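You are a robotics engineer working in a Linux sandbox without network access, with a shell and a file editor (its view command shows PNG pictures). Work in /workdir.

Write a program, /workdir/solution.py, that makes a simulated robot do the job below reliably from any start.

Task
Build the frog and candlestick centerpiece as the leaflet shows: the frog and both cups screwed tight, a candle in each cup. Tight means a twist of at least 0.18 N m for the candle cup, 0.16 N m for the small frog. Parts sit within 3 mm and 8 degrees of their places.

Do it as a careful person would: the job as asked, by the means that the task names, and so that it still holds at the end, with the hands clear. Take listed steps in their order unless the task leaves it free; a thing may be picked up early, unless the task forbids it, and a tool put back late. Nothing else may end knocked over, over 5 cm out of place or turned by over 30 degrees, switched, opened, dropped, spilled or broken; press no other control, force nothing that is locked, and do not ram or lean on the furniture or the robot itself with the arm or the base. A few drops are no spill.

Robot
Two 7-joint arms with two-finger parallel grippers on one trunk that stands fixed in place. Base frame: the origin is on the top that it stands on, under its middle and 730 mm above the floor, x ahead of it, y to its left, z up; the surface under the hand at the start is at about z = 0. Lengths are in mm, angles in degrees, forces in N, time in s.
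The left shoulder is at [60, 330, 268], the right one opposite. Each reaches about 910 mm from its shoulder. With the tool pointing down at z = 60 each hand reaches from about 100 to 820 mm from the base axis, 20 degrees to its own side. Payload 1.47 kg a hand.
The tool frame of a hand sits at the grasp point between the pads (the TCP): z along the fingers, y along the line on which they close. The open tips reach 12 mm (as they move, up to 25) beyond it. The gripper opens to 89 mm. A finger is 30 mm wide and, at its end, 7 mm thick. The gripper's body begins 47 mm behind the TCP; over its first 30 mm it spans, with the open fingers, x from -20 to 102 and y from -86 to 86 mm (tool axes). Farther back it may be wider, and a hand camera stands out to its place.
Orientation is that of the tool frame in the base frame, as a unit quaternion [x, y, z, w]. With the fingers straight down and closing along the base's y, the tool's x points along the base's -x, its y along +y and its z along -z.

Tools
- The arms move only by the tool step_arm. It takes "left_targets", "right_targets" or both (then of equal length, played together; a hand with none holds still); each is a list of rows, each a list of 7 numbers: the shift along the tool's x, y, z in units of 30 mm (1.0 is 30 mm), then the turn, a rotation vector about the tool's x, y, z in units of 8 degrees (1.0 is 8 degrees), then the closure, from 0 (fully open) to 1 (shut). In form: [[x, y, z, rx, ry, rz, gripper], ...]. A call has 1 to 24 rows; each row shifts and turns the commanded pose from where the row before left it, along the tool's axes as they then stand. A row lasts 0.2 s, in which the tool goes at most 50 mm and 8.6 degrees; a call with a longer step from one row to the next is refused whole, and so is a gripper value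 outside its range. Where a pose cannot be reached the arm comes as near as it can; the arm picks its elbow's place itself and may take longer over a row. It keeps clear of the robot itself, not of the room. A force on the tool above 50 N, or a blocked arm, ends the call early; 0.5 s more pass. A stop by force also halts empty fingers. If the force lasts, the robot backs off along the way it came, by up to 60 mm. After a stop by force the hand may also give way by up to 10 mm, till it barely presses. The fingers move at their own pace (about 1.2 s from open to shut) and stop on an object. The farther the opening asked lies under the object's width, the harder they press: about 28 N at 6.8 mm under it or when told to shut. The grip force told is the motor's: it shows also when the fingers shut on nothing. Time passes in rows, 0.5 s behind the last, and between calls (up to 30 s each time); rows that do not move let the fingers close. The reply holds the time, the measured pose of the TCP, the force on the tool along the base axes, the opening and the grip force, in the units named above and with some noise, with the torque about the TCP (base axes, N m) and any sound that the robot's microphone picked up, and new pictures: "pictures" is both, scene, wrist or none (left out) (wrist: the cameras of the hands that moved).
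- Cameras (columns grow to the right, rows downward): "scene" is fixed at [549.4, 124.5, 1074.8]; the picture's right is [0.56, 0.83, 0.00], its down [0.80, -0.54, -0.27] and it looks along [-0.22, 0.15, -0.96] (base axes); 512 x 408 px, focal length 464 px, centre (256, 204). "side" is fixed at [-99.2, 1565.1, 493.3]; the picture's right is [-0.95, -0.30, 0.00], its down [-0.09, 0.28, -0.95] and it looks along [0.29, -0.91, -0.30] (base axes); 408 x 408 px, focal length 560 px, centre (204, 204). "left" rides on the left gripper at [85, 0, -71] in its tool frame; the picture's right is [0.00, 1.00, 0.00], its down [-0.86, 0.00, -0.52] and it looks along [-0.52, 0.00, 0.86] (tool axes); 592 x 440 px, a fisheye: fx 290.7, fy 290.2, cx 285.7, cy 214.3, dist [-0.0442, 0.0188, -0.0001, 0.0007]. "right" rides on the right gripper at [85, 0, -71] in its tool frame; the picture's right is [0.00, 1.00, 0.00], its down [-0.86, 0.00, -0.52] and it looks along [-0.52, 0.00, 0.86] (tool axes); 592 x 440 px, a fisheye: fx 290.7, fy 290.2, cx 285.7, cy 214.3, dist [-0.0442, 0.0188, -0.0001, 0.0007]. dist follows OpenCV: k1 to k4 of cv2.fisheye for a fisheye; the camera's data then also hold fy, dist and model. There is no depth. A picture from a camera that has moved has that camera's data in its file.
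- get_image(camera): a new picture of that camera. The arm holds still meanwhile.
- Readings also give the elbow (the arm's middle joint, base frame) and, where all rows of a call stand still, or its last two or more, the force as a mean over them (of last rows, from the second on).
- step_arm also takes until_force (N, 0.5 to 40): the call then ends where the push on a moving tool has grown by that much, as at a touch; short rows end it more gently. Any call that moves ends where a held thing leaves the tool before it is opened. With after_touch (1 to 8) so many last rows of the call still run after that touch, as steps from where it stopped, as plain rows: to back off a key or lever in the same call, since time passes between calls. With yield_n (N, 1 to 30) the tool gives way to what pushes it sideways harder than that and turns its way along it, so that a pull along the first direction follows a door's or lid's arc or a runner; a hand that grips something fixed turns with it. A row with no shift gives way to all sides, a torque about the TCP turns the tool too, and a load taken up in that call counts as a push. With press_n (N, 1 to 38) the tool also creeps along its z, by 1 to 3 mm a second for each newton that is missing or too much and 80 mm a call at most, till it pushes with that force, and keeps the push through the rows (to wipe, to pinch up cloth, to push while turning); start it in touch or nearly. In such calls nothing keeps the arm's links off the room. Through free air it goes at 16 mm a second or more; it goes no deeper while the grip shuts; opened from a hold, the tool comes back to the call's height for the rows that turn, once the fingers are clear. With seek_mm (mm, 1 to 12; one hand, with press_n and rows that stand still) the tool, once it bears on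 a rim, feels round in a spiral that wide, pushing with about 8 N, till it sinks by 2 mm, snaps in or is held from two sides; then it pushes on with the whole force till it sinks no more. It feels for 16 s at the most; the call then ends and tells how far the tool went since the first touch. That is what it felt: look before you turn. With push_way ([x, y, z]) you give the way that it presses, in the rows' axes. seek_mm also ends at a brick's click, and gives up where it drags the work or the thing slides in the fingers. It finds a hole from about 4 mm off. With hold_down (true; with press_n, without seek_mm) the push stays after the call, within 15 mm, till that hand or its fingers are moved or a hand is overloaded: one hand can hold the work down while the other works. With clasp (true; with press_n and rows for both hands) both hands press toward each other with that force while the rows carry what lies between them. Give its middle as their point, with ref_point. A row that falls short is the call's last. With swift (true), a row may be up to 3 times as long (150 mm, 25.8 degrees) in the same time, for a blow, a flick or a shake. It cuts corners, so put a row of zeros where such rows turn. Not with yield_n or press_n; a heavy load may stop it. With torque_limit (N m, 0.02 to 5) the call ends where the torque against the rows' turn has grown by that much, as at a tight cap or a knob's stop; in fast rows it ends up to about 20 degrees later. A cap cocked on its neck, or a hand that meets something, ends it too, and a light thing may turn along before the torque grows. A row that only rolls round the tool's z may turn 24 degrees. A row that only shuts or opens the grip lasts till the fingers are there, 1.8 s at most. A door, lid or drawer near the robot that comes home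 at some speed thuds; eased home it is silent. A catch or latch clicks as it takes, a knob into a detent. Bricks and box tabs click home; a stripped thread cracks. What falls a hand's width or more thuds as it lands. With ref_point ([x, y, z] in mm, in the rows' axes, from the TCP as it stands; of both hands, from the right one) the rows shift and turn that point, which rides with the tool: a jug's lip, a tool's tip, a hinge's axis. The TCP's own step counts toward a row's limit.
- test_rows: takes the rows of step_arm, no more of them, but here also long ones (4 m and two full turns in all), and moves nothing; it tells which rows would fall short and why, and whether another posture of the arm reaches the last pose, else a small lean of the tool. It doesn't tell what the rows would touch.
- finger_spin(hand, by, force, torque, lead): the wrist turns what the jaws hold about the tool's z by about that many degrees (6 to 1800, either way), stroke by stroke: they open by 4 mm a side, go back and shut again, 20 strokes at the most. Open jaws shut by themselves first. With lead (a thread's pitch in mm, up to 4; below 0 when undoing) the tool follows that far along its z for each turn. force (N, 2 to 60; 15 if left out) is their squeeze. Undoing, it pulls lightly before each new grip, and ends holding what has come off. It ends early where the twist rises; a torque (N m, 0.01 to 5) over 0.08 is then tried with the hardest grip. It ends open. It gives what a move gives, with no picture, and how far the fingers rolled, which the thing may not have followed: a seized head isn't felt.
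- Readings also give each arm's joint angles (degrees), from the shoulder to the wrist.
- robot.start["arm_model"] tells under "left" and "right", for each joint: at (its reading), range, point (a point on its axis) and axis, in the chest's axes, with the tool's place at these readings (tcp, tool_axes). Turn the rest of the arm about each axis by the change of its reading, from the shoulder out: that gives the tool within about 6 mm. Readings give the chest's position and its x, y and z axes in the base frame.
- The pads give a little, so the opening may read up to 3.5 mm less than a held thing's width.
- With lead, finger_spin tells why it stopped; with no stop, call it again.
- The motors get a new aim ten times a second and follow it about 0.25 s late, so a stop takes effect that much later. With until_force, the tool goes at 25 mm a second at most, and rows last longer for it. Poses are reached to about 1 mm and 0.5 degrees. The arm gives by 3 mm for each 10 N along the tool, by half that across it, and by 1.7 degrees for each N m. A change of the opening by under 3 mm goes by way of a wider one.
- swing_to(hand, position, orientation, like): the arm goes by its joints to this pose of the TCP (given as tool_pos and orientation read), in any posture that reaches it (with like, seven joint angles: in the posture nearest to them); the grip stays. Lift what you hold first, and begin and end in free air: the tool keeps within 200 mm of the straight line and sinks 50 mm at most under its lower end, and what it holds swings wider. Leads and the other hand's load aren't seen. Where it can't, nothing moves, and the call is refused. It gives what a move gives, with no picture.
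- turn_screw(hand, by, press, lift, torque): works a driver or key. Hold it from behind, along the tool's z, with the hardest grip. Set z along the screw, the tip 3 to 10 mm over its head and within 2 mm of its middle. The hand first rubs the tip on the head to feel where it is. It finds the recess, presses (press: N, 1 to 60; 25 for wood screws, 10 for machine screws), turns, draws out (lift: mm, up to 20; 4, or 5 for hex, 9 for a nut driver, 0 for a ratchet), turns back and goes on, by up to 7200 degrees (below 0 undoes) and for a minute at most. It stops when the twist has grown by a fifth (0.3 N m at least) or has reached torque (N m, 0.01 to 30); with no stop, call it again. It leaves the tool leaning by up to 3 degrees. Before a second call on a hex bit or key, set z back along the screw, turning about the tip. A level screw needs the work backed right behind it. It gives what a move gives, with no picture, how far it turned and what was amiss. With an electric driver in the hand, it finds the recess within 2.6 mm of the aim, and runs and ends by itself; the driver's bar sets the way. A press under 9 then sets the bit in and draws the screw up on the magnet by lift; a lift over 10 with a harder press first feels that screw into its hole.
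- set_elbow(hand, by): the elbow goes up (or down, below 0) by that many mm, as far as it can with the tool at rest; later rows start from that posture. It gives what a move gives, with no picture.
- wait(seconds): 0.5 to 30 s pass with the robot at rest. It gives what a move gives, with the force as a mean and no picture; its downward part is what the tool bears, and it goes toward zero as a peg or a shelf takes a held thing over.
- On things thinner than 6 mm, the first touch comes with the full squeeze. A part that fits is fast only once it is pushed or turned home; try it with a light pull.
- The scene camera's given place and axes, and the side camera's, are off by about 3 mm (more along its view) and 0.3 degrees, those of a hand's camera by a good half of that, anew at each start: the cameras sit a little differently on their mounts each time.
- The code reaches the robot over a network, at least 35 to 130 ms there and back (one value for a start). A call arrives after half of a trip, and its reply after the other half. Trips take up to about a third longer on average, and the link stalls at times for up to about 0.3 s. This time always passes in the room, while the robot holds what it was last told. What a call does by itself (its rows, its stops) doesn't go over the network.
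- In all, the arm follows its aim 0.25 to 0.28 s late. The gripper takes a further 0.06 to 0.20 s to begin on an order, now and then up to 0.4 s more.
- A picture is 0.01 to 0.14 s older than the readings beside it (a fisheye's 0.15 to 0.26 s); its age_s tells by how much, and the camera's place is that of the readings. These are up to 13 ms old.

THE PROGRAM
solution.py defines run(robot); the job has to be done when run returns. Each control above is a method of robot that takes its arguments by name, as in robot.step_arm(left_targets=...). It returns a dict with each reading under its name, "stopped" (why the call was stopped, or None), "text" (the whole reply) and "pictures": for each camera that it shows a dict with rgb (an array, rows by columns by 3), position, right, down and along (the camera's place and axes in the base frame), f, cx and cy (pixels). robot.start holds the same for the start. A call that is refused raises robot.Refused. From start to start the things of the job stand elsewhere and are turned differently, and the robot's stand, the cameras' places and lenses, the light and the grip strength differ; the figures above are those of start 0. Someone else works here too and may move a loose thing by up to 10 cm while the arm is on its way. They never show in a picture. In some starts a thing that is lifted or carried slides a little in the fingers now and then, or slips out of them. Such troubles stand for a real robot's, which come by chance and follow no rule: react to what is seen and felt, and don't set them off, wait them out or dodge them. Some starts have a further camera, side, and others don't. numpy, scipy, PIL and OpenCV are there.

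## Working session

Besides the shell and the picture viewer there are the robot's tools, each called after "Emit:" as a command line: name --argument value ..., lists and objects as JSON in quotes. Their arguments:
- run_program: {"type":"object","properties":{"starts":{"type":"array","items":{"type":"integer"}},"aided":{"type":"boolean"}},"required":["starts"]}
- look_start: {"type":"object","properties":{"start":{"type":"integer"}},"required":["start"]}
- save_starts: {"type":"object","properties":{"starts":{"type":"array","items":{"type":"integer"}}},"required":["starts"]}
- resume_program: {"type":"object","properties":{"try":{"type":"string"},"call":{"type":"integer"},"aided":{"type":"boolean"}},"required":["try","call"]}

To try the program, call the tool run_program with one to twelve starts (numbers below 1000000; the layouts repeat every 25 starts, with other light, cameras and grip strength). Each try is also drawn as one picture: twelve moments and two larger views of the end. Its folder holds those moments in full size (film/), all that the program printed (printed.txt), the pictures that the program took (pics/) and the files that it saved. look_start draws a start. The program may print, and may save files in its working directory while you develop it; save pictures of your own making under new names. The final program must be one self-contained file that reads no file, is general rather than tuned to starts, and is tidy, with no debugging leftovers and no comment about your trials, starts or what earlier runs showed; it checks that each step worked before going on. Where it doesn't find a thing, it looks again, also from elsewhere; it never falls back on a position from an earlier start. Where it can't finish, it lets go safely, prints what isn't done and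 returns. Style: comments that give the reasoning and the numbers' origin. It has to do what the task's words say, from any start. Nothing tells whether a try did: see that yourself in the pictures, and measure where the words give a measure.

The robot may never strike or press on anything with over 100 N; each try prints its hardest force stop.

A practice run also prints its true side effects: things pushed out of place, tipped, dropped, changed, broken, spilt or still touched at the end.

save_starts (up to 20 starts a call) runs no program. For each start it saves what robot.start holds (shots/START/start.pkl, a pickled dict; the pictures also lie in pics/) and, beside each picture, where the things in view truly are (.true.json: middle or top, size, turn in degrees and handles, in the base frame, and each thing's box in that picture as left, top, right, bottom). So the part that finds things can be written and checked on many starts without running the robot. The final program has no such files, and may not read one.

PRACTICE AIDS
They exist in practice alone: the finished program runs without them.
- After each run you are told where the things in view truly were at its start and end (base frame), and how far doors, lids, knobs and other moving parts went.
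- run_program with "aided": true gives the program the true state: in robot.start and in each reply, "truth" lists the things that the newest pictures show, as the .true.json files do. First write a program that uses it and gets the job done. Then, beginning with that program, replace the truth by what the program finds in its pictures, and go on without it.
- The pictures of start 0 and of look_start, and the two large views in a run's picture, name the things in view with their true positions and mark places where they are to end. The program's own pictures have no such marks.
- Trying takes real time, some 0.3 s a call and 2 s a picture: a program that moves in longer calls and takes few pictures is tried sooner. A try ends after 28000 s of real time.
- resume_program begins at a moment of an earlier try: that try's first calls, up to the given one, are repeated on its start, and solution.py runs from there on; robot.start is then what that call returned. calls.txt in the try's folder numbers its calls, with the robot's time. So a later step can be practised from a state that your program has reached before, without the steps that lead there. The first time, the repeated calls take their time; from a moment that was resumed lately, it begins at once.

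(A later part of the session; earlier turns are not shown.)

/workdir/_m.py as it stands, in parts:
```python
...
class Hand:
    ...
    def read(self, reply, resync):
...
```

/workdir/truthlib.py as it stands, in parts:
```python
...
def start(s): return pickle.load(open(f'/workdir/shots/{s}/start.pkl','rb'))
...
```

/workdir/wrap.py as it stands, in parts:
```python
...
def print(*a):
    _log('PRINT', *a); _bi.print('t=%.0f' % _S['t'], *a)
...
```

```bash
cd /workdir && ls runs/021_start4 | grep -v '^v_' ; grep -n -A32 '>> screw' runs/021_start4/log.txt | cut -c1-330 | head -120
```

```text
calls.txt
film
film.png
log.txt
pics
printed.txt
solution.py
220: 197  286.2 >> screw right[frog [ 0.5 -0.  25.4] 0.0] 
221- 198  291.1     r step n=22 press_n=4 torque_limit=0.15 yield_n=2 [ 334.4 -332.6  149.5] F [4.3 2.7 4. ] T0.07 op 42.1 26.9 q [38 98] 
222- 199  291.9     r step n=4 until_force=3 [ 334.4 -332.6  149.5] F [0.3 0.6 1. ] T-0.05 op 42.1 27.2 q [38 98] ["stopped in row 1 (right hand): the force on the tool changed by as much as was asked; the commanded pose now lies on the row's line, as far along as the tool got"]
223- 200  356.4     r fing by=1800 force=15 torque=0.24 lead=0.9 [ 332.9 -335.3  148.5] F [ 0.5 -0.1  0.1] T-0.02 op 61.9 0.0 q [ 52 175] ['fingers rolled: 990.0', 'strokes: 7']
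224- 201  392.2     r fing by=1800 force=15 torque=0.24 lead=0.9 [ 332.5 -335.4  147.5] F [ 0.3 -0.3  0.1] T-0.02 op 61.0 0.1 q [18 34] ['fingers rolled: 234.0', 'strokes: 4', 'stopped: the twist at the wrist rose to the torque asked for']
225- 202  394.1     r step n=1 [ 332.5 -335.4  147.6] F [ 0.4 -0.2  0.1] T0.04 op 41.7 27.1 q [18 34] 
226- 202  394.1   yaw -45.54
227- 203  395.5     r step n=4 [ 332.5 -335.4  147.6] F [ 0.2 -0.6 -0.2] T0.32 op 41.7 27.1 q [18 35] 
228- 203  395.5   yaw -45.90
229- 204  396.8     r step n=4 [ 332.4 -335.3  147.6] F [-0.4 -0.2  0.5] T0.30 op 41.7 26.9 q [18 35] 
230- 204  396.8   yaw -46.67
231- 205  398.2     r step n=4 [ 332.3 -335.1  147.6] F [-1.4 -0.1  0.6] T0.37 op 41.7 26.5 q [18 36] 
232- 205  398.2   yaw -47.90
233- 206  399.3     r step n=1 [ 332.2 -335.1  147.6] F [ 1.  -1.4 -0.1] T0.00 op 55.6 0.0 q [19 37] 
234- 207  401.1     r step n=6 [ 332.2 -335.3  213.6] F [ 0.9 -0.4 -1.2] T0.02 op 55.6 0.1 q [16 37] 
235- 208  401.1   = sits pic48 frog middle -> (6.00, 0.42)
236- 208  401.1   = track pic48 True Base([ 333.5 -335.5] 90.44) 0.57 ['three-rod base [333.0, -335.0, 90.0] yaw -89.0 tilt 0']
237- 209  402.4     r step n=2 [ 332.6 -335.9  269.9] F [-0.6  0.3 -0.4] T-0.01 op 55.6 0.1 q [14 37] 
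238- 209  402.4 >> do_step round foot tall (real 910)
239- 209  402.4 >> pick round foot tall 
240- 211  404.4     r step n=1 [ 332.9 -335.4  270.4] F [ 1.1 -0.3 -0.5] T-0.02 op 63.9 0.0 q [14 37] 
241- 212  406.9     r step n=6 [ 200.2 -539.8  271.5] F [-0.3  1.   0.3] T0.02 op 63.9 0.1 q [-14  12] 
242- 213  408.9     r step n=7 [ 201.5 -537.5   80.4] F [0.6 0.6 0.5] T0.00 op 63.9 0.1 q [-22  13] 
243- 213  408.9   = approach [294] -> Way(15.0 right goal [ 200.1 -539.7   24.1] yaw -56 lean 0)
244- 214  408.9   = locate pic49 Part(round foot [ 200.1 -539.7] 0.86) 10 -> [ 199.7 -539.8    0. ]
245- 215  411.6     r step n=2 until_force=3 [ 200.9 -539.5   30.5] F [-0.3 -0.2 -0.4] T0.01 op 63.9 0.0 q [-24  12] 
246- 216  412.4     r step n=1 until_force=6 [ 199.6 -539.7   26. ] F [ 0.5  0.3 -0.1] T0.02 op 63.9 0.0 q [-25  12] 
247- 217  413.9     r step n=1 until_force=6 [ 200.  -540.    24.8] F [ 0.2 -0.3  0.6] T-0.03 op 63.9 0.1 q [-26  10] 
248- 218  414.7     r step n=1 until_force=6 [ 198.8 -540.5   23.8] F [-0.5 -0.1  0.1] T0.00 op 63.9 0.1 q [-26  10] 
249- 219  415.4     r step n=1 until_force=6 [ 199.  -539.1   23.5] F [ 0.1 -0.2  0.2] T0.00 op 63.9 0.1 q [-25  11] 
250- 220  415.4   = still_there pic50 Part(round foot [ 199.7 -539.8] 0.86) -> True
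251- 221  417.4     r step n=1 [ 199.1 -539.2   23.7] F [0.2 0.1 0. ] T0.00 op 49.7 27.1 q [-25  11] 
252- 221  417.4   mounts [-0.73  0.5  -0.24  0.11 -0.09 -0.09] [-0.07 -0.92 -0.06 -0.05 -0.   -0.09]
--
671: 542  851.0 >> screw right[candle cup [-0.2  0.  30.9] 0.0] 
672- 543  856.0     r step n=22 press_n=4 torque_limit=0.15 yield_n=2 [ 332.1 -229.6  205.1] F [-0.5 -0.5  4.1] T0.01 op 31.6 27.8 q [36 98] 
673- 544  857.1     r step n=4 until_force=3 [ 332.  -229.6  205.1] F [0.7 0.3 0.7] T-0.01 op 31.6 28.3 q [36 98] ["stopped in row 3 (right hand): the force on the tool changed by as much as was asked; the commanded pose now lies on the row's line, as far along as the tool got"]
674- 545  920.2     r fing by=1800 force=15 torque=0.26 lead=0.9 [ 331.9 -229.4  201.3] F [0.2 1.3 0.1] T0.00 op 46.7 0.1 q [ 44 171] ['fingers rolled: 980.0', 'strokes: 6']
675- 546  956.2     r fing by=1800 force=15 torque=0.26 lead=0.9 [ 331.4 -229.   199.8] F [-0.6  0.  -0.3] T-0.02 op 46.7 0.1 q [20 65] ['fingers rolled: 286.0', 'strokes: 4', 'stopped: the twist at the wrist rose to the torque asked for']
676- 547  957.5     r step n=1 [ 331.5 -229.   199.9] F [ 0.  -0.7  0.2] T0.00 op 31.3 27.4 q [20 65] 
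677- 547  957.5   yaw -55.28
678- 548  958.9     r step n=4 [ 331.4 -228.8  199.9] F [-0.3 -0.2  0.4] T0.18 op 31.3 28.1 q [20 65] 
679- 548  958.9   yaw -55.95
680- 549  960.2     r step n=4 [ 331.2 -228.6  199.9] F [ 1.7 -2.2 -0.2] T0.18 op 31.3 28.0 q [20 66] 
681- 549  960.2   yaw -57.23
682- 550  961.6     r step n=4 [ 331.1 -228.3  199.5] F [-1.2  0.8  0.1] T0.15 op 31.3 27.6 q [21 67] 
683- 550  961.6   yaw -58.00
684- 551  963.0     r step n=4 [ 331.  -228.2  199.5] F [0.9 4.2 0.2] T0.18 op 31.3 27.9 q [21 68] 
685- 551  963.0   yaw -58.92
686- 552  964.3     r step n=4 [ 331.2 -228.4  199.5] F [-0.8  2.1  1. ] T0.17 op 31.3 27.7 q [21 69] 
687- 552  964.3   yaw -60.26
688- 553  965.7     r step n=4 [ 331.2 -228.5  199.5] F [1.4 0.4 0.2] T0.18 op 31.3 28.3 q [21 70] 
689- 553  965.7   yaw -61.18
690- 554  967.0     r step n=4 [ 331.2 -228.4  199.5] F [ 0.3 -0.3 -0.8] T0.17 op 31.3 27.8 q [21 71] 
691- 554  967.0   yaw -62.00
692- 555  968.4     r step n=4 [ 331.1 -228.2  199.5] F [-1.   3.1 -0.4] T0.17 op 30.8 27.3 q [22 71] 
693- 555  968.4   yaw -62.77
694- 556  969.5     r step n=1 [ 331.8 -228.9  200. ] F [ 0.4 -0.3  0.6] T0.01 op 46.8 0.0 q [22 72] 
695- 557  971.3     r step n=6 [ 330.3 -228.7  270.8] F [-0.1  0.5  0.1] T0.00 op 46.8 0.1 q [19 72] 
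696- 558  971.3   = sits pic103 candle cup tall -> (-3.00, 0.60)
697- 558  971.3   = track pic103 True Base([ 333.1 -334.6] 90.73) 0.65 ['three-rod base [333.0, -334.0, 90.0] yaw -89.0 tilt 0']
698- 559  972.5     r step n=1 [ 331.7 -229.1  270.2] F [-0.4  0.5  0.6] T-0.01 op 46.8 0.0 q [19 71] 
699- 559  972.5 >> do_step candle cup short (real 2380)
700- 559  972.5 >> pick candle cup short 
701- 561  973.9     r step n=1 [ 331.7 -229.1  270.3] F [ 0.4 -0.4  0.1] T0.00 op 46.8 0.1 q [19 72] 
702- 562  977.9     r step n=17 [ 186.6 -127.2  278.5] F [ 0.2  0.3 -0.8] T-0.02 op 46.8 0.0 q [ 12 -11] 
703- 563  987.2     r step n=7 until_force=6 [ 129.  -215.5   96.6] F [0.8 0.1 0. ] T0.01 op 46.8 0.1 q [ 18 -10] 
--
763: 613 1053.0 >> screw right[candle cup [-0.1  0.  31.5] 0.0] 
764- 614 1058.0     r step n=22 press_n=4 torque_limit=0.15 yield_n=2 [ 333.2 -440.2  166.7] F [-1.2 -1.   4.5] T0.02 op 31.3 28.2 q [-49 151] 
765- 615 1059.1     r step n=4 until_force=3 [ 333.2 -440.2  166.7] F [-0.1 -0.2  0.5] T-0.04 op 31.3 27.7 q [-49 151] ["stopped in row 3 (right hand): the force on the tool changed by as much as was asked; the commanded pose now lies on the row's line, as far along as the tool got"]
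766- 616 1123.4     r fing by=1800 force=15 torque=0.26 lead=0.9 [ 333.2 -439.4  163.2] F [-0.4 -0.9 -0.2] T-0.02 op 45.5 0.2 q [ 52 175] ['fingers rolled: 990.0', 'strokes: 7']
767- 617 1158.9     r fing by=1800 force=15 torque=0.26 lead=0.9 [ 332.8 -440.6  162.4] F [ 0.3  0.8 -0.7] T0.00 op 45.5 0.2 q [17 41] ['fingers rolled: 234.0', 'strokes: 4', 'stopped: the twist at the wrist rose to the torque asked for']
768- 618 1160.3     r step n=1 [ 332.8 -440.6  162.3] F [ 0.4  0.9 -1.2] T-0.01 op 46.6 0.1 q [17 41] 
769- 619 1162.0     r step n=6 [ 332.6 -439.5  231.9] F [-0.2 -0.5  0.4] T-0.02 op 46.6 0.1 q [15 41] 
770- 620 1162.0   = sits pic110 candle cup short -> (0.00, 0.48)
771- 620 1162.0   = track pic110 True Base([ 332.5 -335.2] 90.14) 0.58 ['three-rod base [332.0, -335.0, 90.0] yaw -90.0 tilt 0']
772- 621 1163.4     r step n=2 [ 333.3 -439.   277.9] F [0.6 0.7 0.7] T-0.01 op 46.6 0.1 q [14 42] 
773- 621 1163.4 >> do_step candle short (real 2935)
774- 621 1163.4 >> pick candle short 
775- 623 1164.8     r step n=1 [ 333.5 -439.1  277.7] F [ 1.4 -0.2 -0.4] T0.01 op 35.6 0.1 q [14 42] 
776- 624 1167.4     r step n=6 [ 362.6 -669.9  312. ] F [-0.2  0.9  0.3] T-0.02 op 35.6 0.0 q [-3  1] 
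777- 625 1169.9     r step n=6 [ 359.9 -673.7  145.9] F [ 0.5 -0.4  0.5] T0.00 op 35.6 0.0 q [-4  0] 
778- 625 1169.9   = approach [54] -> Way(15.0 right goal [ 360.3 -672.8   64.9] yaw -49 lean 0)
779- 626 1169.9   = locate pic111 Part(candle [ 360.3 -672.8] 0.82) 10 -> [ 360.1 -673.2    0. ]
780- 627 1173.6     r step n=2 until_force=3 [ 360.6 -672.4   71. ] F [ 0.5 -0.8 -0.4] T0.00 op 35.6 0.1 q [-1  0] 
781- 628 1174.3     r step n=1 until_force=6 [ 360.5 -672.8   67.2] F [-0.4  0.1 -0.1] T-0.04 op 35.6 0.1 q [-1  0] 
782- 629 1175.1     r step n=1 until_force=6 [ 359.6 -673.4   65.9] F [-0.2  0.   0.6] T-0.02 op 35.6 0.2 q [-1  0] 
783- 630 1175.8     r step n=1 until_force=6 [ 360.6 -673.1   65.1] F [-0.4  0.1 -0.8] T0.02 op 35.6 0.0 q [-1  0] 
784- 631 1175.8   = still_there pic112 Part(candle [ 360.1 -673.2] 0.82) -> True
785- 632 1177.3     r step n=1 [ 360.5 -673.2   65.2] F [ 0.5  0.1 -0.7] T-0.03 op 21.9 28.4 q [-1  0] 
786- 632 1177.3   mounts [-0.73  0.52 -0.21  0.11 -0.09 -0.09] [ 0.06 -0.88  0.06 -0.05 -0.03 -0.09]
787- 633 1178.2     r step n=1 [ 360.1 -672.4   69.2] F [0.  0.1 0. ] T-0.01 op 21.9 28.0 q [-1  0] 
788- 634 1179.6     r step n=4 [ 359.2 -673.5  144.8] F [-0.4  0.9 -0.1] T0.00 op 21.9 28.0 q [-2  0] 
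789- 635 1181.0     r step n=4 [ 360.4 -673.4  312.3] F [-0.2 -0.3 -1.6] T0.03 op 21.9 27.8 q [-2  1] 
790- 635 1181.0 >> fit right[candle [-0.3  0.  65.2] 0.0] [27] short 
791- 637 1181.9     r step n=1 [ 359.9 -674.3  313.2] F [0.2 0.1 0.6] T0.02 op 21.9 28.4 q [-3  0] 
792- 638 1183.7     r step n=6 [ 332.6 -439.3  310.5] F [ 0.  -0.1 -0.1] T-0.03 op 21.9 27.9 q [ 9 -6] 
793- 639 1184.8     r step n=3 [ 333.2 -440.1  289.7] F [0.2 1.1 0.1] T-0.02 op 21.9 28.1 q [ 9 -6] 
794- 639 1184.8   = approach [27] -> Way(15.0 right goal [ 333.  -440.3  210.2] yaw -22 lean 0)
795- 640 1184.8   = measure_load right[candle [-0.3  0.  65.2] 0.0] pic113 -> ([ 3.5 -2.8 -5.2], 0.73)
```

```bash
cd /workdir && cat > t_tq.py <<'E'
import re,glob,sys
for f in sorted(glob.glob('runs/021_start*/log.txt'))+sorted(glob.glob('runs/020_start*/log.txt')):
    L=open(f).read().split('\n')
    for i,l in enumerate(L):
        if '>> screw' in l:
            out=[];rolled=[];z=[];T=None;y0=None;Fs=[]
            for m in L[i+1:i+40]:
                if '= sits' in m or '>>' in m or 'PRINT' in m: break
                if ' fing ' in m:
                    rolled.append(re.search(r'rolled: ([-\d.]+)',m).group(1)+'/'+re.search(r'strokes: (\d+)',m).group(1)+('!' if 'torque asked' in m else '?' if 'stopped' in m else ''))
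                if ' step ' in m:
                    T=float(re.search(r' T(-?[\d.]+)',m).group(1)); g=re.search(r'op ([\d.]+) ([\d.]+)',m).groups()
                    if float(g[1])>5: grip=g
                if 'yaw' in m and ' step' not in m:
                    y=float(m.split()[-1])
                    if y0 is None: y0=y
                    else: out.append('%.1f:%.2f'%((y0-y+180)%360-180,T))
            print(f.split('/')[1][4:],l.split('screw')[1].split('[')[1][:6],rolled,grip,' '.join(out))
E
python3 t_tq.py; cat runs/021_start4/printed.txt | tail -20; sed -n 195,203p runs/021_start4/calls.txt | cut -c1-300
```

```text
start10 frog  ['553.0/8', '651.0/6!'] ('40.7', '27.5') 0.5:0.41
start10 candle ['940.0/6', '311.0/4!'] ('31.2', '28.1') 0.5:0.25 1.3:0.33 2.6:0.18 3.2:0.28 4.2:0.36
start10 candle ['980.0/6', '260.0/4!'] ('31.5', '27.7') 
start11 frog  ['990.0/7', '258.0/4!'] ('40.6', '28.2') 0.7:0.16 2.1:0.11 2.9:0.12 3.7:0.21 4.9:0.21 5.6:0.11 6.8:0.20 7.6:0.19
start11 candle ['980.0/6', '260.0/4!'] ('31.3', '27.9') 0.6:0.23 1.6:0.20 2.5:0.18 3.6:0.24 4.5:0.20 5.5:0.21 6.4:0.24 7.4:0.22
start11 candle ['990.0/7', '233.0/4!'] ('30.9', '27.9') 
start12 frog  ['900.0/6', '644.0/6!'] ('40.0', '26.8') 0.2:0.20 1.3:0.20 2.3:0.25 3.4:0.25 4.2:0.23 5.3:0.37
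start12 candle ['980.0/6', '258.0/4!'] ('31.2', '27.9') 0.6:0.21 1.3:0.25 2.7:0.21 3.5:0.13 4.5:0.18 5.6:0.19 6.5:0.19 7.4:0.18
start12 candle ['980.0/6', '258.0/4!'] ('31.0', '27.7') 
start13 frog  ['940.0/6', '310.0/4!'] ('40.5', '27.8') 0.8:0.16 1.5:0.17 2.7:0.25 3.4:0.17 4.5:0.20 5.7:0.15 6.5:0.19 7.7:0.25
start13 candle ['990.0/7', '233.0/4!'] ('31.2', '28.0') 0.6:0.36
start13 candle ['930.0/6', '311.0/4!'] ('31.2', '28.0') 
start4 frog  ['990.0/7', '234.0/4!'] ('41.7', '26.5') 0.4:0.32 1.1:0.30 2.4:0.37
start4 candle ['980.0/6', '286.0/4!'] ('30.8', '27.3') 0.7:0.18 1.9:0.18 2.7:0.15 3.6:0.18 5.0:0.17 5.9:0.18 6.7:0.17 7.5:0.17
start4 candle ['990.0/7', '234.0/4!'] ('31.3', '27.7') 
start5 frog  ['930.0/6', '283.0/4!'] ('40.4', '24.1') 0.5:0.27 1.4:0.32 2.3:0.31 3.4:0.32 4.5:0.33 5.3:0.38
start6 frog  ['980.0/6', '232.0/4!'] ('41.1', '27.3') 0.0:0.24 1.2:0.34
start6 candle ['1000.0/7', '233.0/4!'] ('31.0', '27.7') 0.8:0.20 1.6:0.21 2.5:0.17 3.5:0.19 4.6:0.21 5.7:0.22 6.6:0.22 7.6:0.21
start6 candle ['940.0/6', '298.0/5!'] ('31.2', '27.7') 
start7 frog  ['990.0/7', '233.0/4!'] ('40.3', '26.9') 0.2:0.23 1.2:0.33 2.1:0.23 3.3:0.34
start7 candle ['1000.0/7', '268.0/5!'] ('31.1', '27.3') 0.7:0.21 1.7:0.20 2.8:0.24 3.8:0.27 4.8:0.18 5.6:0.15 6.9:0.12 7.8:0.13
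start7 candle ['980.0/6', '259.0/4!'] ('31.2', '28.0') 
start8 frog  ['850.0/5', '658.0/6!'] ('40.5', '27.7') 0.7:0.34
start8 candle ['980.0/6', '258.0/4!'] ('31.0', '27.9') 0.1:0.16 1.2:0.33 2.4:0.23 3.1:0.32 4.3:0.32 5.4:0.21 6.0:0.43
start8 candle ['980.0/6', '258.0/4!'] ('30.8', '28.1') 
start9 frog  ['930.0/6', '310.0/4!'] ('39.9', '23.7') 0.7:0.13 1.7:0.21 2.8:0.25 3.5:0.24 4.8:0.21 5.7:0.25 6.3:0.27 7.7:0.32
start9 candle ['930.0/6', '310.0/5!'] ('31.2', '24.0') 0.6:0.17 1.3:0.25 2.4:0.18 3.4:0.26 4.4:0.28 5.3:0.30 6.2:0.31 7.2:0.31
start9 candle ['980.0/6', '258.0/4!'] ('31.2', '23.6') 
t=1261 done
195 279.4 s get_image
196 281.1 s step_arm
197 286.2 s step_arm
198 291.1 s step_arm
199 291.9 s step_arm
200 356.4 s finger_spin
201 392.2 s finger_spin
202 394.1 s step_arm
203 395.5 s step_armTraceback (most recent call last):
  File "/workdir/t_tq.py", line 12, in <module>
    T=float(re.search(r' T(-?[\d.]+)',m).group(1)); g=re.search(r'op ([\d.]+) ([\d.]+)',m).groups()
            ^^^^^^^^^^^^^^^^^^^^^^^^^^^^^^^^^^
AttributeError: 'NoneType' object has no attribute 'group'
```

```bash
cd /workdir && grep -n -A26 '>> screw' runs/021_start11/log.txt | head -30 | cut -c1-250; grep -n finger_spin runs/021_start11/calls.txt; grep 'track' runs/021_start11/log.txt | sed -n 10,18p | cut -c1-200; grep 'do_step' runs/021_start11/log.txt | head -7
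```

```text
232: 207  312.4 >> screw right[frog [-0.4  0.  25.2] 0.0] 
233- 208  317.4     r step n=22 press_n=4 torque_limit=0.15 yield_n=2 [ 349.1 -312.4  149.1] F [ 2.6 -2.5  3.2] T0.01 op 40.7 28.1 q [ 35 101] 
234- 209  318.5     r step n=4 until_force=3 [ 349.1 -312.4  149.2] F [ 3.6 -2.6 -0.5] T0.03 op 40.7 27.9 q [ 35 101] ["stopped in row 3 (right hand): the force on the tool changed by as much as was asked; the commanded pose now lies on the row's lin
235- 210  384.2     r fing by=1800 force=15 torque=0.24 lead=0.9 [ 344.3 -309.6  146.5] F [0.3 0.6 0.1] T0.01 op 60.5 0.1 q [ 54 175] ['fingers rolled: 990.0', 'strokes: 7']
236- 211  438.0     r fing by=1800 force=15 torque=0.24 lead=0.9 [ 343.9 -311.1  145. ] F [-1.2  0.3  0.3] T0.00 op 60.5 0.0 q [ -2 -58] ['fingers rolled: 258.0', 'strokes: 4', 'stopped: the twist at the wrist rose to the torque asked for']
237- 212  439.5     r step n=1 [ 343.8 -311.1  145.1] F [ 0.3 -0.6  0.6] T0.00 op 40.9 28.2 q [ -2 -58] 
238- 212  439.5   yaw 60.51
239- 213  440.9     r step n=4 [ 343.9 -311.1  145.1] F [-1.1 -0.4 -0.4] T0.16 op 40.6 27.6 q [ -2 -57] 
240- 213  440.9   yaw 59.84
241- 214  443.1     r step n=4 [ 343.8 -311.   145.1] F [-0.7  0.8  0.9] T0.11 op 40.6 28.2 q [ -1 -56] 
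242- 214  443.1   yaw 58.40
243- 215  444.5     r step n=4 [ 343.8 -311.1  145.2] F [ 0.  -0.3 -0.3] T0.12 op 40.6 28.7 q [ -2 -55] 
244- 215  444.5   yaw 57.63
245- 216  445.9     r step n=4 [ 344.  -310.9  145.2] F [-0.2  0.2  0.6] T0.21 op 40.6 28.1 q [ -1 -54] 
246- 216  445.9   yaw 56.86
247- 217  447.2     r step n=4 [ 344.  -310.8  145.2] F [-1.2  3.2 -0.5] T0.21 op 40.6 28.4 q [ -1 -53] 
248- 217  447.2   yaw 55.58
249- 218  448.6     r step n=4 [ 344.1 -310.7  145.2] F [-1.   0.8 -0.6] T0.11 op 40.6 28.0 q [ -1 -52] 
250- 218  448.6   yaw 54.92
251- 219  450.0     r step n=4 [ 344.1 -310.7  145.2] F [ 0.6  3.8 -0.3] T0.20 op 40.6 28.0 q [ -1 -52] 
252- 219  450.0   yaw 53.74
253- 220  451.4     r step n=4 [ 344.  -310.8  145.2] F [2.  0.3 0.3] T0.19 op 40.6 28.2 q [  0 -51] 
254- 220  451.4   yaw 52.87
255- 221  453.3     r step n=1 [ 344.  -310.8  144.9] F [0.  0.2 0.1] T0.01 op 56.0 0.2 q [  0 -50] 
256- 222  455.1     r step n=6 [ 345.6 -311.3  213.7] F [ 1.5  1.3 -0.3] T0.00 op 56.0 0.0 q [ -1 -50] 
257- 223  455.1   = sits pic48 frog middle -> (-9.00, 0.33)
258- 223  455.1   = track pic48 True Base([ 344.  -310.4] 90.41) 0.58 ['three-rod base [344.0, -310.0, 90.0] yaw -90.0 tilt 0']
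--
704: 567  928.9 >> screw right[candle cup [ 0.2 -0.  31.8] 0.0] 
705- 568  933.9     r step n=22 press_n=4 torque_limit=0.15 yield_n=2 [ 337.8 -201.7  205.2] F [-0.4 -2.9  4.5] T0.05 op 31.2 28.1 q [-29 137] 
210:210 384.2 s finger_spin
211:211 438.0 s finger_spin
570:570 998.9 s finger_spin
571:571 1034.9 s finger_spin
612:612 1154.5 s finger_spin
613:613 1190.5 s finger_spin
 169  249.4   = track pic41 True Base([ 348.2 -315.7] 91.15) 0.62 ['three-rod base [348.0, -315.0, 90.0] yaw -89.0 tilt 0']
 175  255.5   = track pic42 True Base([ 348.  -315.2] 91.26) 0.71 ['three-rod base [348.0, -315.0, 90.0] yaw -89.0 tilt 0']
 180  271.4   = track pic43 True Base([ 347.4 -314.7] 91.21) 0.64 ['three-rod base [348.0, -314.0, 90.0] yaw -89.0 tilt 0']
 199  295.9   = track pic46 True Base([ 347.  -314.2] 90.83) 0.54 ['three-rod base [348.0, -314.0, 90.0] yaw -89.0 tilt 0']
 205  304.2   = track pic47 True Base([ 347.1 -314.6] 90.93) 0.60 ['three-rod base [348.0, -314.0, 90.0] yaw -89.0 tilt 0']
 223  455.1   = track pic48 True Base([ 344.  -310.4] 90.41) 0.58 ['three-rod base [344.0, -310.0, 90.0] yaw -90.0 tilt 0']
 242  479.7   = track pic51 True Base([ 344.  -310.4] 90.41) 0.61 ['three-rod base [344.0, -310.0, 90.0] yaw -90.0 tilt 0']
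 248  485.8   = track pic52 True Base([ 344.  -310.4] 90.41) 0.57 ['three-rod base [344.0, -310.0, 90.0] yaw -90.0 tilt 0']
 253  494.5   = track pic53 True Base([ 344.  -310.4] 90.41) 0.68 ['three-rod base [344.0, -310.0, 90.0] yaw -90.0 tilt 0']
  54   67.0 >> do_step finial foot middle (real 299)
  87  143.4 >> do_step tapered stem middle (real 396)
 118  183.9 >> do_step finial collar middle (real 456)
 149  225.8 >> do_step finial ball middle (real 530)
 181  272.9 >> do_step frog middle (real 615)
 224  456.4 >> do_step round foot tall (real 992)
 254  496.1 >> do_step ball bead tall (real 1061)
```

```bash
cd /workdir && cat > exp_a.py <<'E'
import numpy as np, cv2, pickle
from scipy.spatial.transform import Rotation
np.set_printoptions(precision=2, suppress=True)
def yaw(r):
    a = Rotation.from_quat(r['right_orientation']).as_matrix(); return np.degrees(np.arctan2(a[1,0], a[0,0]))
def show(tag, r):
    print(tag, 't%.1f yaw %.2f' % (r['time_s'], yaw(r)), np.array(r['right_tool_pos']), 'F', np.array(r['right_ft_force']), 'T', np.array(r['right_torque']), r['right_opening'], r['right_finger_force'], r['stopped'], [l for l in r['text'].split('\n') if 'heard' in l])
def pic(robot, n):
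    r = robot.get_image(camera='right'); cv2.imwrite('a_%s.png' % n, r['pictures']['right']['rgb'][..., ::-1])
    print('   truth', [(t['centre'], t['yaw']) for t in r.get('truth', []) if 'base' in t['name']])
def run(robot):
    print(robot.start['text'])
    r = robot.step_arm(right_targets=[[0,0,0,0,0,0,1]], pictures='none'); show('shut', r)
    pic(robot, 0)
    for k in range(30):
        r = robot.step_arm(right_targets=[[0,0,0,0,0,0.75/8,1]]*2, pictures='none'); show('s%d' % k, r)
        if k % 5 == 4:
            r = robot.wait(seconds=2); show('  wait', r)
        if k % 10 == 9: pic(robot, k + 1)
        if abs(r['right_torque'][2]) > 0.45: break
    pic(robot, 40)
    for k in range(14):
        r = robot.step_arm(right_targets=[[0,0,0,0,0,-0.75/8,1]]*2, pictures='none'); show('back%d' % k, r)
    pic(robot, 50)
E
cp exp_a.py solution.py
```

```text
(no output)
```

Emit:
resume_program --try "021_start11" --call 211 --aided true

```text
start 11: the program ran to its end; ended at 499 s after 57 calls; force stops 0; side effects: cp frog is still touched; picture: runs/022_start11/film.png
truly, at the start (base frame, mm): three-rod base middle [348.0, -315.0, 90.0], turned -89.0 degrees; round foot middle [144.0, -254.0, 9.0], turned 27.0 degrees; ball bead middle [172.0, -431.0, 15.0], turned 147.0 degrees; vase spindle middle [328.0, -111.0, 26.0], turned 136.0 degrees; spacer ring middle [176.0, -503.0, 5.0], turned -66.0 degrees; spool spindle middle [210.0, -127.0, 15.0], turned 109.0 degrees; drip pan middle [372.0, -618.0, 6.0], turned -9.0 degrees; finial foot middle [88.0, -485.0, 9.0], turned -12.0 degrees; tapered stem middle [110.0, -10.0, 11.0], turned -158.0 degrees; finial collar middle [235.0, -190.0, 5.0], turned -120.0 degrees; finial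 ball middle [457.0, -671.0, 25.0], turned -43.0 degrees; round foot middle [267.0, -632.0, 9.0], turned -88.0 degrees; vase spindle middle [180.0, -699.0, 26.0], turned 155.0 degrees; ball bead middle [437.0, -368.0, 15.0], turned -151.0 degrees; drip pan middle [247.0, -457.0, 6.0], turned -177.0 degrees; short candle middle [66.0, -752.0, 44.0], turned 9.0 degrees
truly, at the end (base frame, mm): three-rod base middle [344.0, -314.0, 90.0], turned -90.0 degrees; round foot middle [144.0, -254.0, 9.0], turned 27.0 degrees; ball bead middle [172.0, -431.0, 15.0], turned 147.0 degrees; vase spindle middle [328.0, -111.0, 26.0], turned 136.0 degrees; spacer ring middle [176.0, -503.0, 5.0], turned -66.0 degrees; spool spindle middle [210.0, -127.0, 15.0], turned 109.0 degrees; drip pan middle [372.0, -618.0, 6.0], turned -9.0 degrees; finial foot middle [344.0, -314.0, 30.0], turned 70.0 degrees; tapered stem middle [344.0, -314.0, 50.0], turned -158.0 degrees; finial collar middle [344.0, -314.0, 66.0], turned -157.0 degrees; finial ball middle [345.0, -314.0, 96.0], turned -2.0 degrees; round foot middle [267.0, -632.0, 9.0], turned -88.0 degrees; vase spindle middle [180.0, -699.0, 26.0], turned 155.0 degrees; ball bead middle [437.0, -368.0, 15.0], turned -151.0 degrees; drip pan middle [247.0, -457.0, 6.0], turned -177.0 degrees; short candle middle [66.0, -752.0, 44.0], turned 9.0 degrees
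[ 347.8 -311.8  157.2] F [ 0.9  2.2 -1.8] T [ 0.02 -0.09  0.36] 40.6 27.4 None []
s24 t475.3 yaw 35.90 [ 347.7 -311.8  157.2] F [ 2.5 -0.1 -0.5] T [0.17 0.01 0.34] 40.6 27.9 None []
  wait t477.8 yaw 35.53 [ 347.7 -311.8  157.3] F [ 2.  -0.6 -0.4] T [0.17 0.03 0.15] 40.6 27.7 None []
s25 t478.8 yaw 34.45 [ 348.  -311.7  157.3] F [ 1.9 -0.8  0.1] T [0.06 0.01 0.31] 40.3 28.1 None []
s26 t479.8 yaw 32.78 [ 348.1 -311.8  157.3] F [ 0.8 -1.1  0.8] T [ 0.04 -0.07  0.4 ] 40.3 28.0 None []
s27 t480.8 yaw 31.44 [ 348.1 -312.   157.3] F [1.4 0.1 0.1] T [-0.04 -0.06  0.37] 40.3 27.9 None []
s28 t481.8 yaw 29.91 [ 347.7 -311.9  157.4] F [ 0.  -0.8  0.1] T [-0.05  0.    0.4 ] 40.3 28.0 None []
s29 t482.8 yaw 28.39 [ 347.5 -312.2  157.4] F [-0.3 -0.1  0.4] T [-0.05 -0.04  0.37] 40.3 28.2 None []
  wait t485.3 yaw 28.14 [ 347.5 -312.2  157.4] F [-0.3 -0.3 -1.5] T [-0.11 -0.03  0.21] 40.3 27.9 None []
   truth [([345.0, -312.0, 90.0], -90.0)]
   truth [([345.0, -312.0, 90.0], -90.0)]
back0 t486.5 yaw 28.50 [ 347.4 -312.2  157.4] F [ 1.1 -1.8 -0.2] T [-0.05  0.03 -0.27] 40.3 28.0 None []
back1 t487.5 yaw 30.28 [ 346.9 -312.3  157.4] F [-0.7 -0.3  0.2] T [ 0.01 -0.06 -0.29] 40.3 28.1 None []
back2 t488.4 yaw 31.80 [ 347.  -312.1  157.4] F [-1.5 -1.  -2. ] T [ 0.04  0.02 -0.32] 40.3 28.0 None []
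back3 t489.4 yaw 33.00 [ 346.8 -312.2  157.5] F [-0.9  0.2 -2.5] T [-0.01 -0.01 -0.44] 40.3 27.7 None []
back4 t490.4 yaw 34.71 [ 347.1 -311.9  157.4] F [-3.1  1.9 -1.6] T [ 0.02  0.05 -0.35] 40.8 27.6 None []
back5 t491.4 yaw 35.90 [ 347.1 -311.8  157.4] F [ 1.4  0.9 -3.5] T [ 0.08  0.01 -0.38] 40.8 27.6 None []
back6 t492.4 yaw 37.57 [ 347.5 -311.3  157.5] F [-0.5  4.  -1.6] T [ 0.01 -0.04 -0.32] 40.8 27.9 None []
back7 t493.3 yaw 39.06 [ 347.3 -311.3  157.5] F [ 1.2  4.4 -5.1] T [ 0.21  0.01 -0.4 ] 40.1 28.1 None []
back8 t494.3 yaw 40.87 [ 347.6 -311.   157.5] F [-1.8  3.5 -3.8] T [-0.07 -0.13 -0.3 ] 40.8 28.2 None []
back9 t495.3 yaw 42.47 [ 347.7 -310.7  157.4] F [-2.3  3.9 -2.1] T [ 0.03 -0.05 -0.35] 40.8 28.0 None []
back10 t496.3 yaw 43.95 [ 347.4 -311.6  157.6] F [-2.1  3.8 -3. ] T [ 0.08  0.04 -0.33] 40.8 28.1 None []
back11 t497.3 yaw 44.93 [ 347.5 -311.4  157.6] F [-0.3  4.   0.1] T [ 0.04  0.02 -0.29] 40.8 27.4 None []
back12 t498.3 yaw 46.57 [ 347.2 -311.5  157.5] F [-1.4  3.7  0.2] T [ 0.16  0.07 -0.35] 40.8 28.3 None []
back13 t499.3 yaw 48.32 [ 346.9 -311.6  157.6] F [-1.1 -0.7  0.4] T [ 0.03  0.04 -0.4 ] 40.8 27.6 None []
   truth [([344.0, -314.0, 90.0], -90.0)]
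```

```bash
cd /workdir && cut -c1-150 runs/022_start11/printed.txt | head -62; python3 - <<'E'
import cv2,numpy as np
ims=[cv2.imread('/workdir/runs/022_start11/a_%d.png'%n) for n in (0,10,20,40,50)]
ims=[i[60:380,110:470] for i in ims]+[np.zeros((320,360,3),np.uint8)]
cv2.imwrite('/workdir/view/s.png',np.vstack([np.hstack(ims[:3]),np.hstack(ims[3:])]))
E
```

```text
time_s: 437.9
left_tool_pos: [60.8, 707.4, 340.4]
left_orientation: [-0.002, 1.0, -0.001, 0.0]
left_ft_force: [-0.8, 0.3, -1.1]
left_mean force: [0.08, 0.08, -0.1]
left_torque: [0.0, -0.01, 0.02]
left_opening: 88.9
left_finger_force: 0.1
left_joint angles: [-78.3, -19.9, -9.5, 118.1, -3.2, 81.7, 93.4]
left_elbow: [42.5, 283.6, 562.7]
right_tool_pos: [348.0, -312.2, 157.2]
right_orientation: [0.804, 0.595, -0.009, -0.009]
right_ft_force: [-0.1, 0.0, 0.6]
right_mean force: [0.0, 0.23, -0.28]
right_torque: [0.03, -0.04, -0.01]
right_opening: 60.0
right_finger_force: 0.1
right_joint angles: [5.7, -30.4, -2.3, 156.9, -1.1, 54.9, -68.6]
right_elbow: [-42.4, -342.1, 549.6]
chest position: [0.1, -0.0, 268.0]
chest axes: [[1.0, 0.0, 0.0], [0.0, 1.0, 0.0], [0.0, 0.0, 1.0]]
fingers rolled: 258.0
strokes: 4
stopped: the twist at the wrist rose to the torque asked for
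shut t439.3 yaw 73.01 [ 348.  -312.2  157.4] F [0.9 0.  0.9] T [0.01 0.01 0.01] 40.6 28.0 None []
   truth [([348.0, -312.0, 90.0], -89.0)]
s0 t440.4 yaw 71.86 [ 348.  -312.2  157.4] F [0.  1.  0.3] T [ 0.04 -0.04  0.28] 40.6 28.2 None []
s1 t441.4 yaw 70.37 [ 348.1 -312.1  157.4] F [ 3.2  0.2 -0.3] T [ 0.06 -0.01  0.28] 40.6 27.6 None []
s2 t442.4 yaw 68.81 [ 348.2 -312.3  157.3] F [ 2.3 -0.5  0.1] T [0.01 0.02 0.2 ] 40.6 27.5 None []
s3 t443.3 yaw 67.48 [ 348.1 -312.4  157.3] F [ 3.   0.4 -0.1] T [ 0.03 -0.04  0.31] 40.6 28.4 None []
s4 t444.3 yaw 66.02 [ 348.2 -312.3  157.2] F [4.7 0.  0. ] T [0.05 0.09 0.29] 40.6 27.9 None []
  wait t447.0 yaw 65.61 [ 348.2 -312.3  157.2] F [3.  0.7 0.7] T [0.07 0.04 0.12] 40.6 27.9 None []
s5 t448.0 yaw 64.43 [ 348.2 -312.4  157.2] F [ 0.6  2.9 -1.2] T [0.   0.02 0.28] 40.6 27.9 None []
s6 t448.9 yaw 62.58 [ 348.3 -312.4  157.2] F [ 1.1 -2.3 -0.4] T [-0.06  0.04  0.3 ] 40.6 27.2 None []
s7 t449.9 yaw 61.34 [ 348.5 -312.1  157.2] F [ 2.1 -2.3 -0.1] T [-0.08  0.    0.35] 40.6 28.0 None []
s8 t450.9 yaw 60.11 [ 348.6 -311.9  157.2] F [0.5 0.1 1.9] T [0.02 0.06 0.32] 40.6 28.2 None []
s9 t451.9 yaw 58.57 [ 348.5 -312.   157.2] F [ 2.8 -0.3  0. ] T [0.01 0.   0.33] 40.6 27.7 None []
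  wait t454.4 yaw 58.06 [ 348.5 -312.   157.2] F [2.7 0.1 0.4] T [-0.01 -0.01  0.16] 40.6 28.0 None []
   truth [([348.0, -312.0, 90.0], -89.0)]
s10 t455.5 yaw 57.14 [ 348.6 -312.   157.1] F [-1.8 -0.8  3.1] T [-0.05  0.04  0.34] 40.6 27.5 None []
s11 t456.5 yaw 55.45 [ 348.8 -311.7  157. ] F [-0.1 -0.6  2.4] T [-0.02  0.03  0.34] 40.6 27.8 None []
s12 t457.5 yaw 53.65 [ 348.8 -311.9  157. ] F [-0.7  3.3 -0.7] T [0.01 0.   0.25] 40.6 28.1 None []
s13 t458.5 yaw 52.32 [ 348.6 -312.2  157. ] F [-0.4 -0.7 -0.2] T [-0.01  0.05  0.3 ] 40.6 27.8 None []
s14 t459.5 yaw 50.94 [ 348.6 -312.2  157. ] F [ 0.3 -1.7  0.2] T [0.   0.02 0.34] 40.6 28.1 None []
  wait t462.0 yaw 50.68 [ 348.6 -312.2  157. ] F [ 0.1 -0.9 -0.3] T [-0.06  0.01  0.14] 40.6 28.4 None []
s15 t463.0 yaw 49.45 [ 348.7 -312.   156.9] F [ 3.1 -3.9  0.2] T [ 0.   -0.02  0.29] 40.6 28.4 None []
s16 t464.0 yaw 47.91 [ 349.  -311.6  156.9] F [ 4.2 -2.8  0.3] T [-0.01 -0.05  0.3 ] 40.6 27.7 None []
s17 t465.0 yaw 46.31 [ 349.1 -311.5  156.9] F [ 3.1 -0.3 -0.1] T [ 0.02 -0.05  0.36] 40.6 27.4 None []
s18 t465.9 yaw 44.93 [ 347.8 -311.9  157.1] F [ 1.3  2.1 -0.4] T [ 0.05 -0.05  0.41] 40.6 27.8 None []
s19 t466.9 yaw 43.44 [ 347.9 -311.9  157. ] F [ 0.3 -1.   0.2] T [-0.01 -0.03  0.42] 40.6 27.7 None []
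  wait t469.5 yaw 43.08 [ 347.9 -311.9  157.1] F [ 1.3 -0.2  0.5] T [-0.05 -0.02  0.14] 40.6 28.1 None []
   truth [([346.0, -312.0, 90.0], -89.0)]
s20 t471.4 yaw 41.84 [ 347.4 -311.9  157.1] F [ 3.3 -0.2 -2.4] T [ 0.08 -0.08  0.15] 40.6 27.7 None []
s21 t472.3 yaw 40.50 [ 347.6 -311.8  157.1] F [ 1.9 -1.2 -2.8] T [ 0.03 -0.08  0.43] 40.6 28.1 None []
s22 t473.3 yaw 38.80 [ 347.5 -311.8  157.2] F [ 3.5 -0.1  0. ] T [ 0.08 -0.03  0.36] 40.6 27.7 None []
s23 t474.3 yaw 37.35 [ 347.8 -311.8  157.2] F [ 0.9  2.2 -1.8] T [ 0.02 -0.09  0.36] 40.6 27.4 None []
s24 t475.3 yaw 35.90 [ 347.7 -311.8  157.2] F [ 2.5 -0.1 -0.5] T [0.17 0.01 0.34] 40.6 27.9 None []
  wait t477.8 yaw 35.53 [ 347.7 -311.8  157.3] F [ 2.  -0.6 -0.4] T [0.17 0.03 0.15] 40.6 27.7 None []
s25 t478.8 yaw 34.45 [ 348.  -311.7  157.3] F [ 1.9 -0.8  0.1] T [0.06 0.01 0.31] 40.3 28.1 None []
s26 t479.8 yaw 32.78 [ 348.1 -311.8  157.3] F [ 0.8 -1.1  0.8] T [ 0.04 -0.07  0.4 ] 40.3 28.0 None []
s27 t480.8 yaw 31.44 [ 348.1 -312.   157.3] F [1.4 0.1 0.1] T [-0.04 -0.06  0.37] 40.3 27.9 None []
s28 t481.8 yaw 29.91 [ 347.7 -311.9  157.4] F [ 0.  -0.8  0.1] T [-0.05  0.    0.4 ] 40.3 28.0 None []
```

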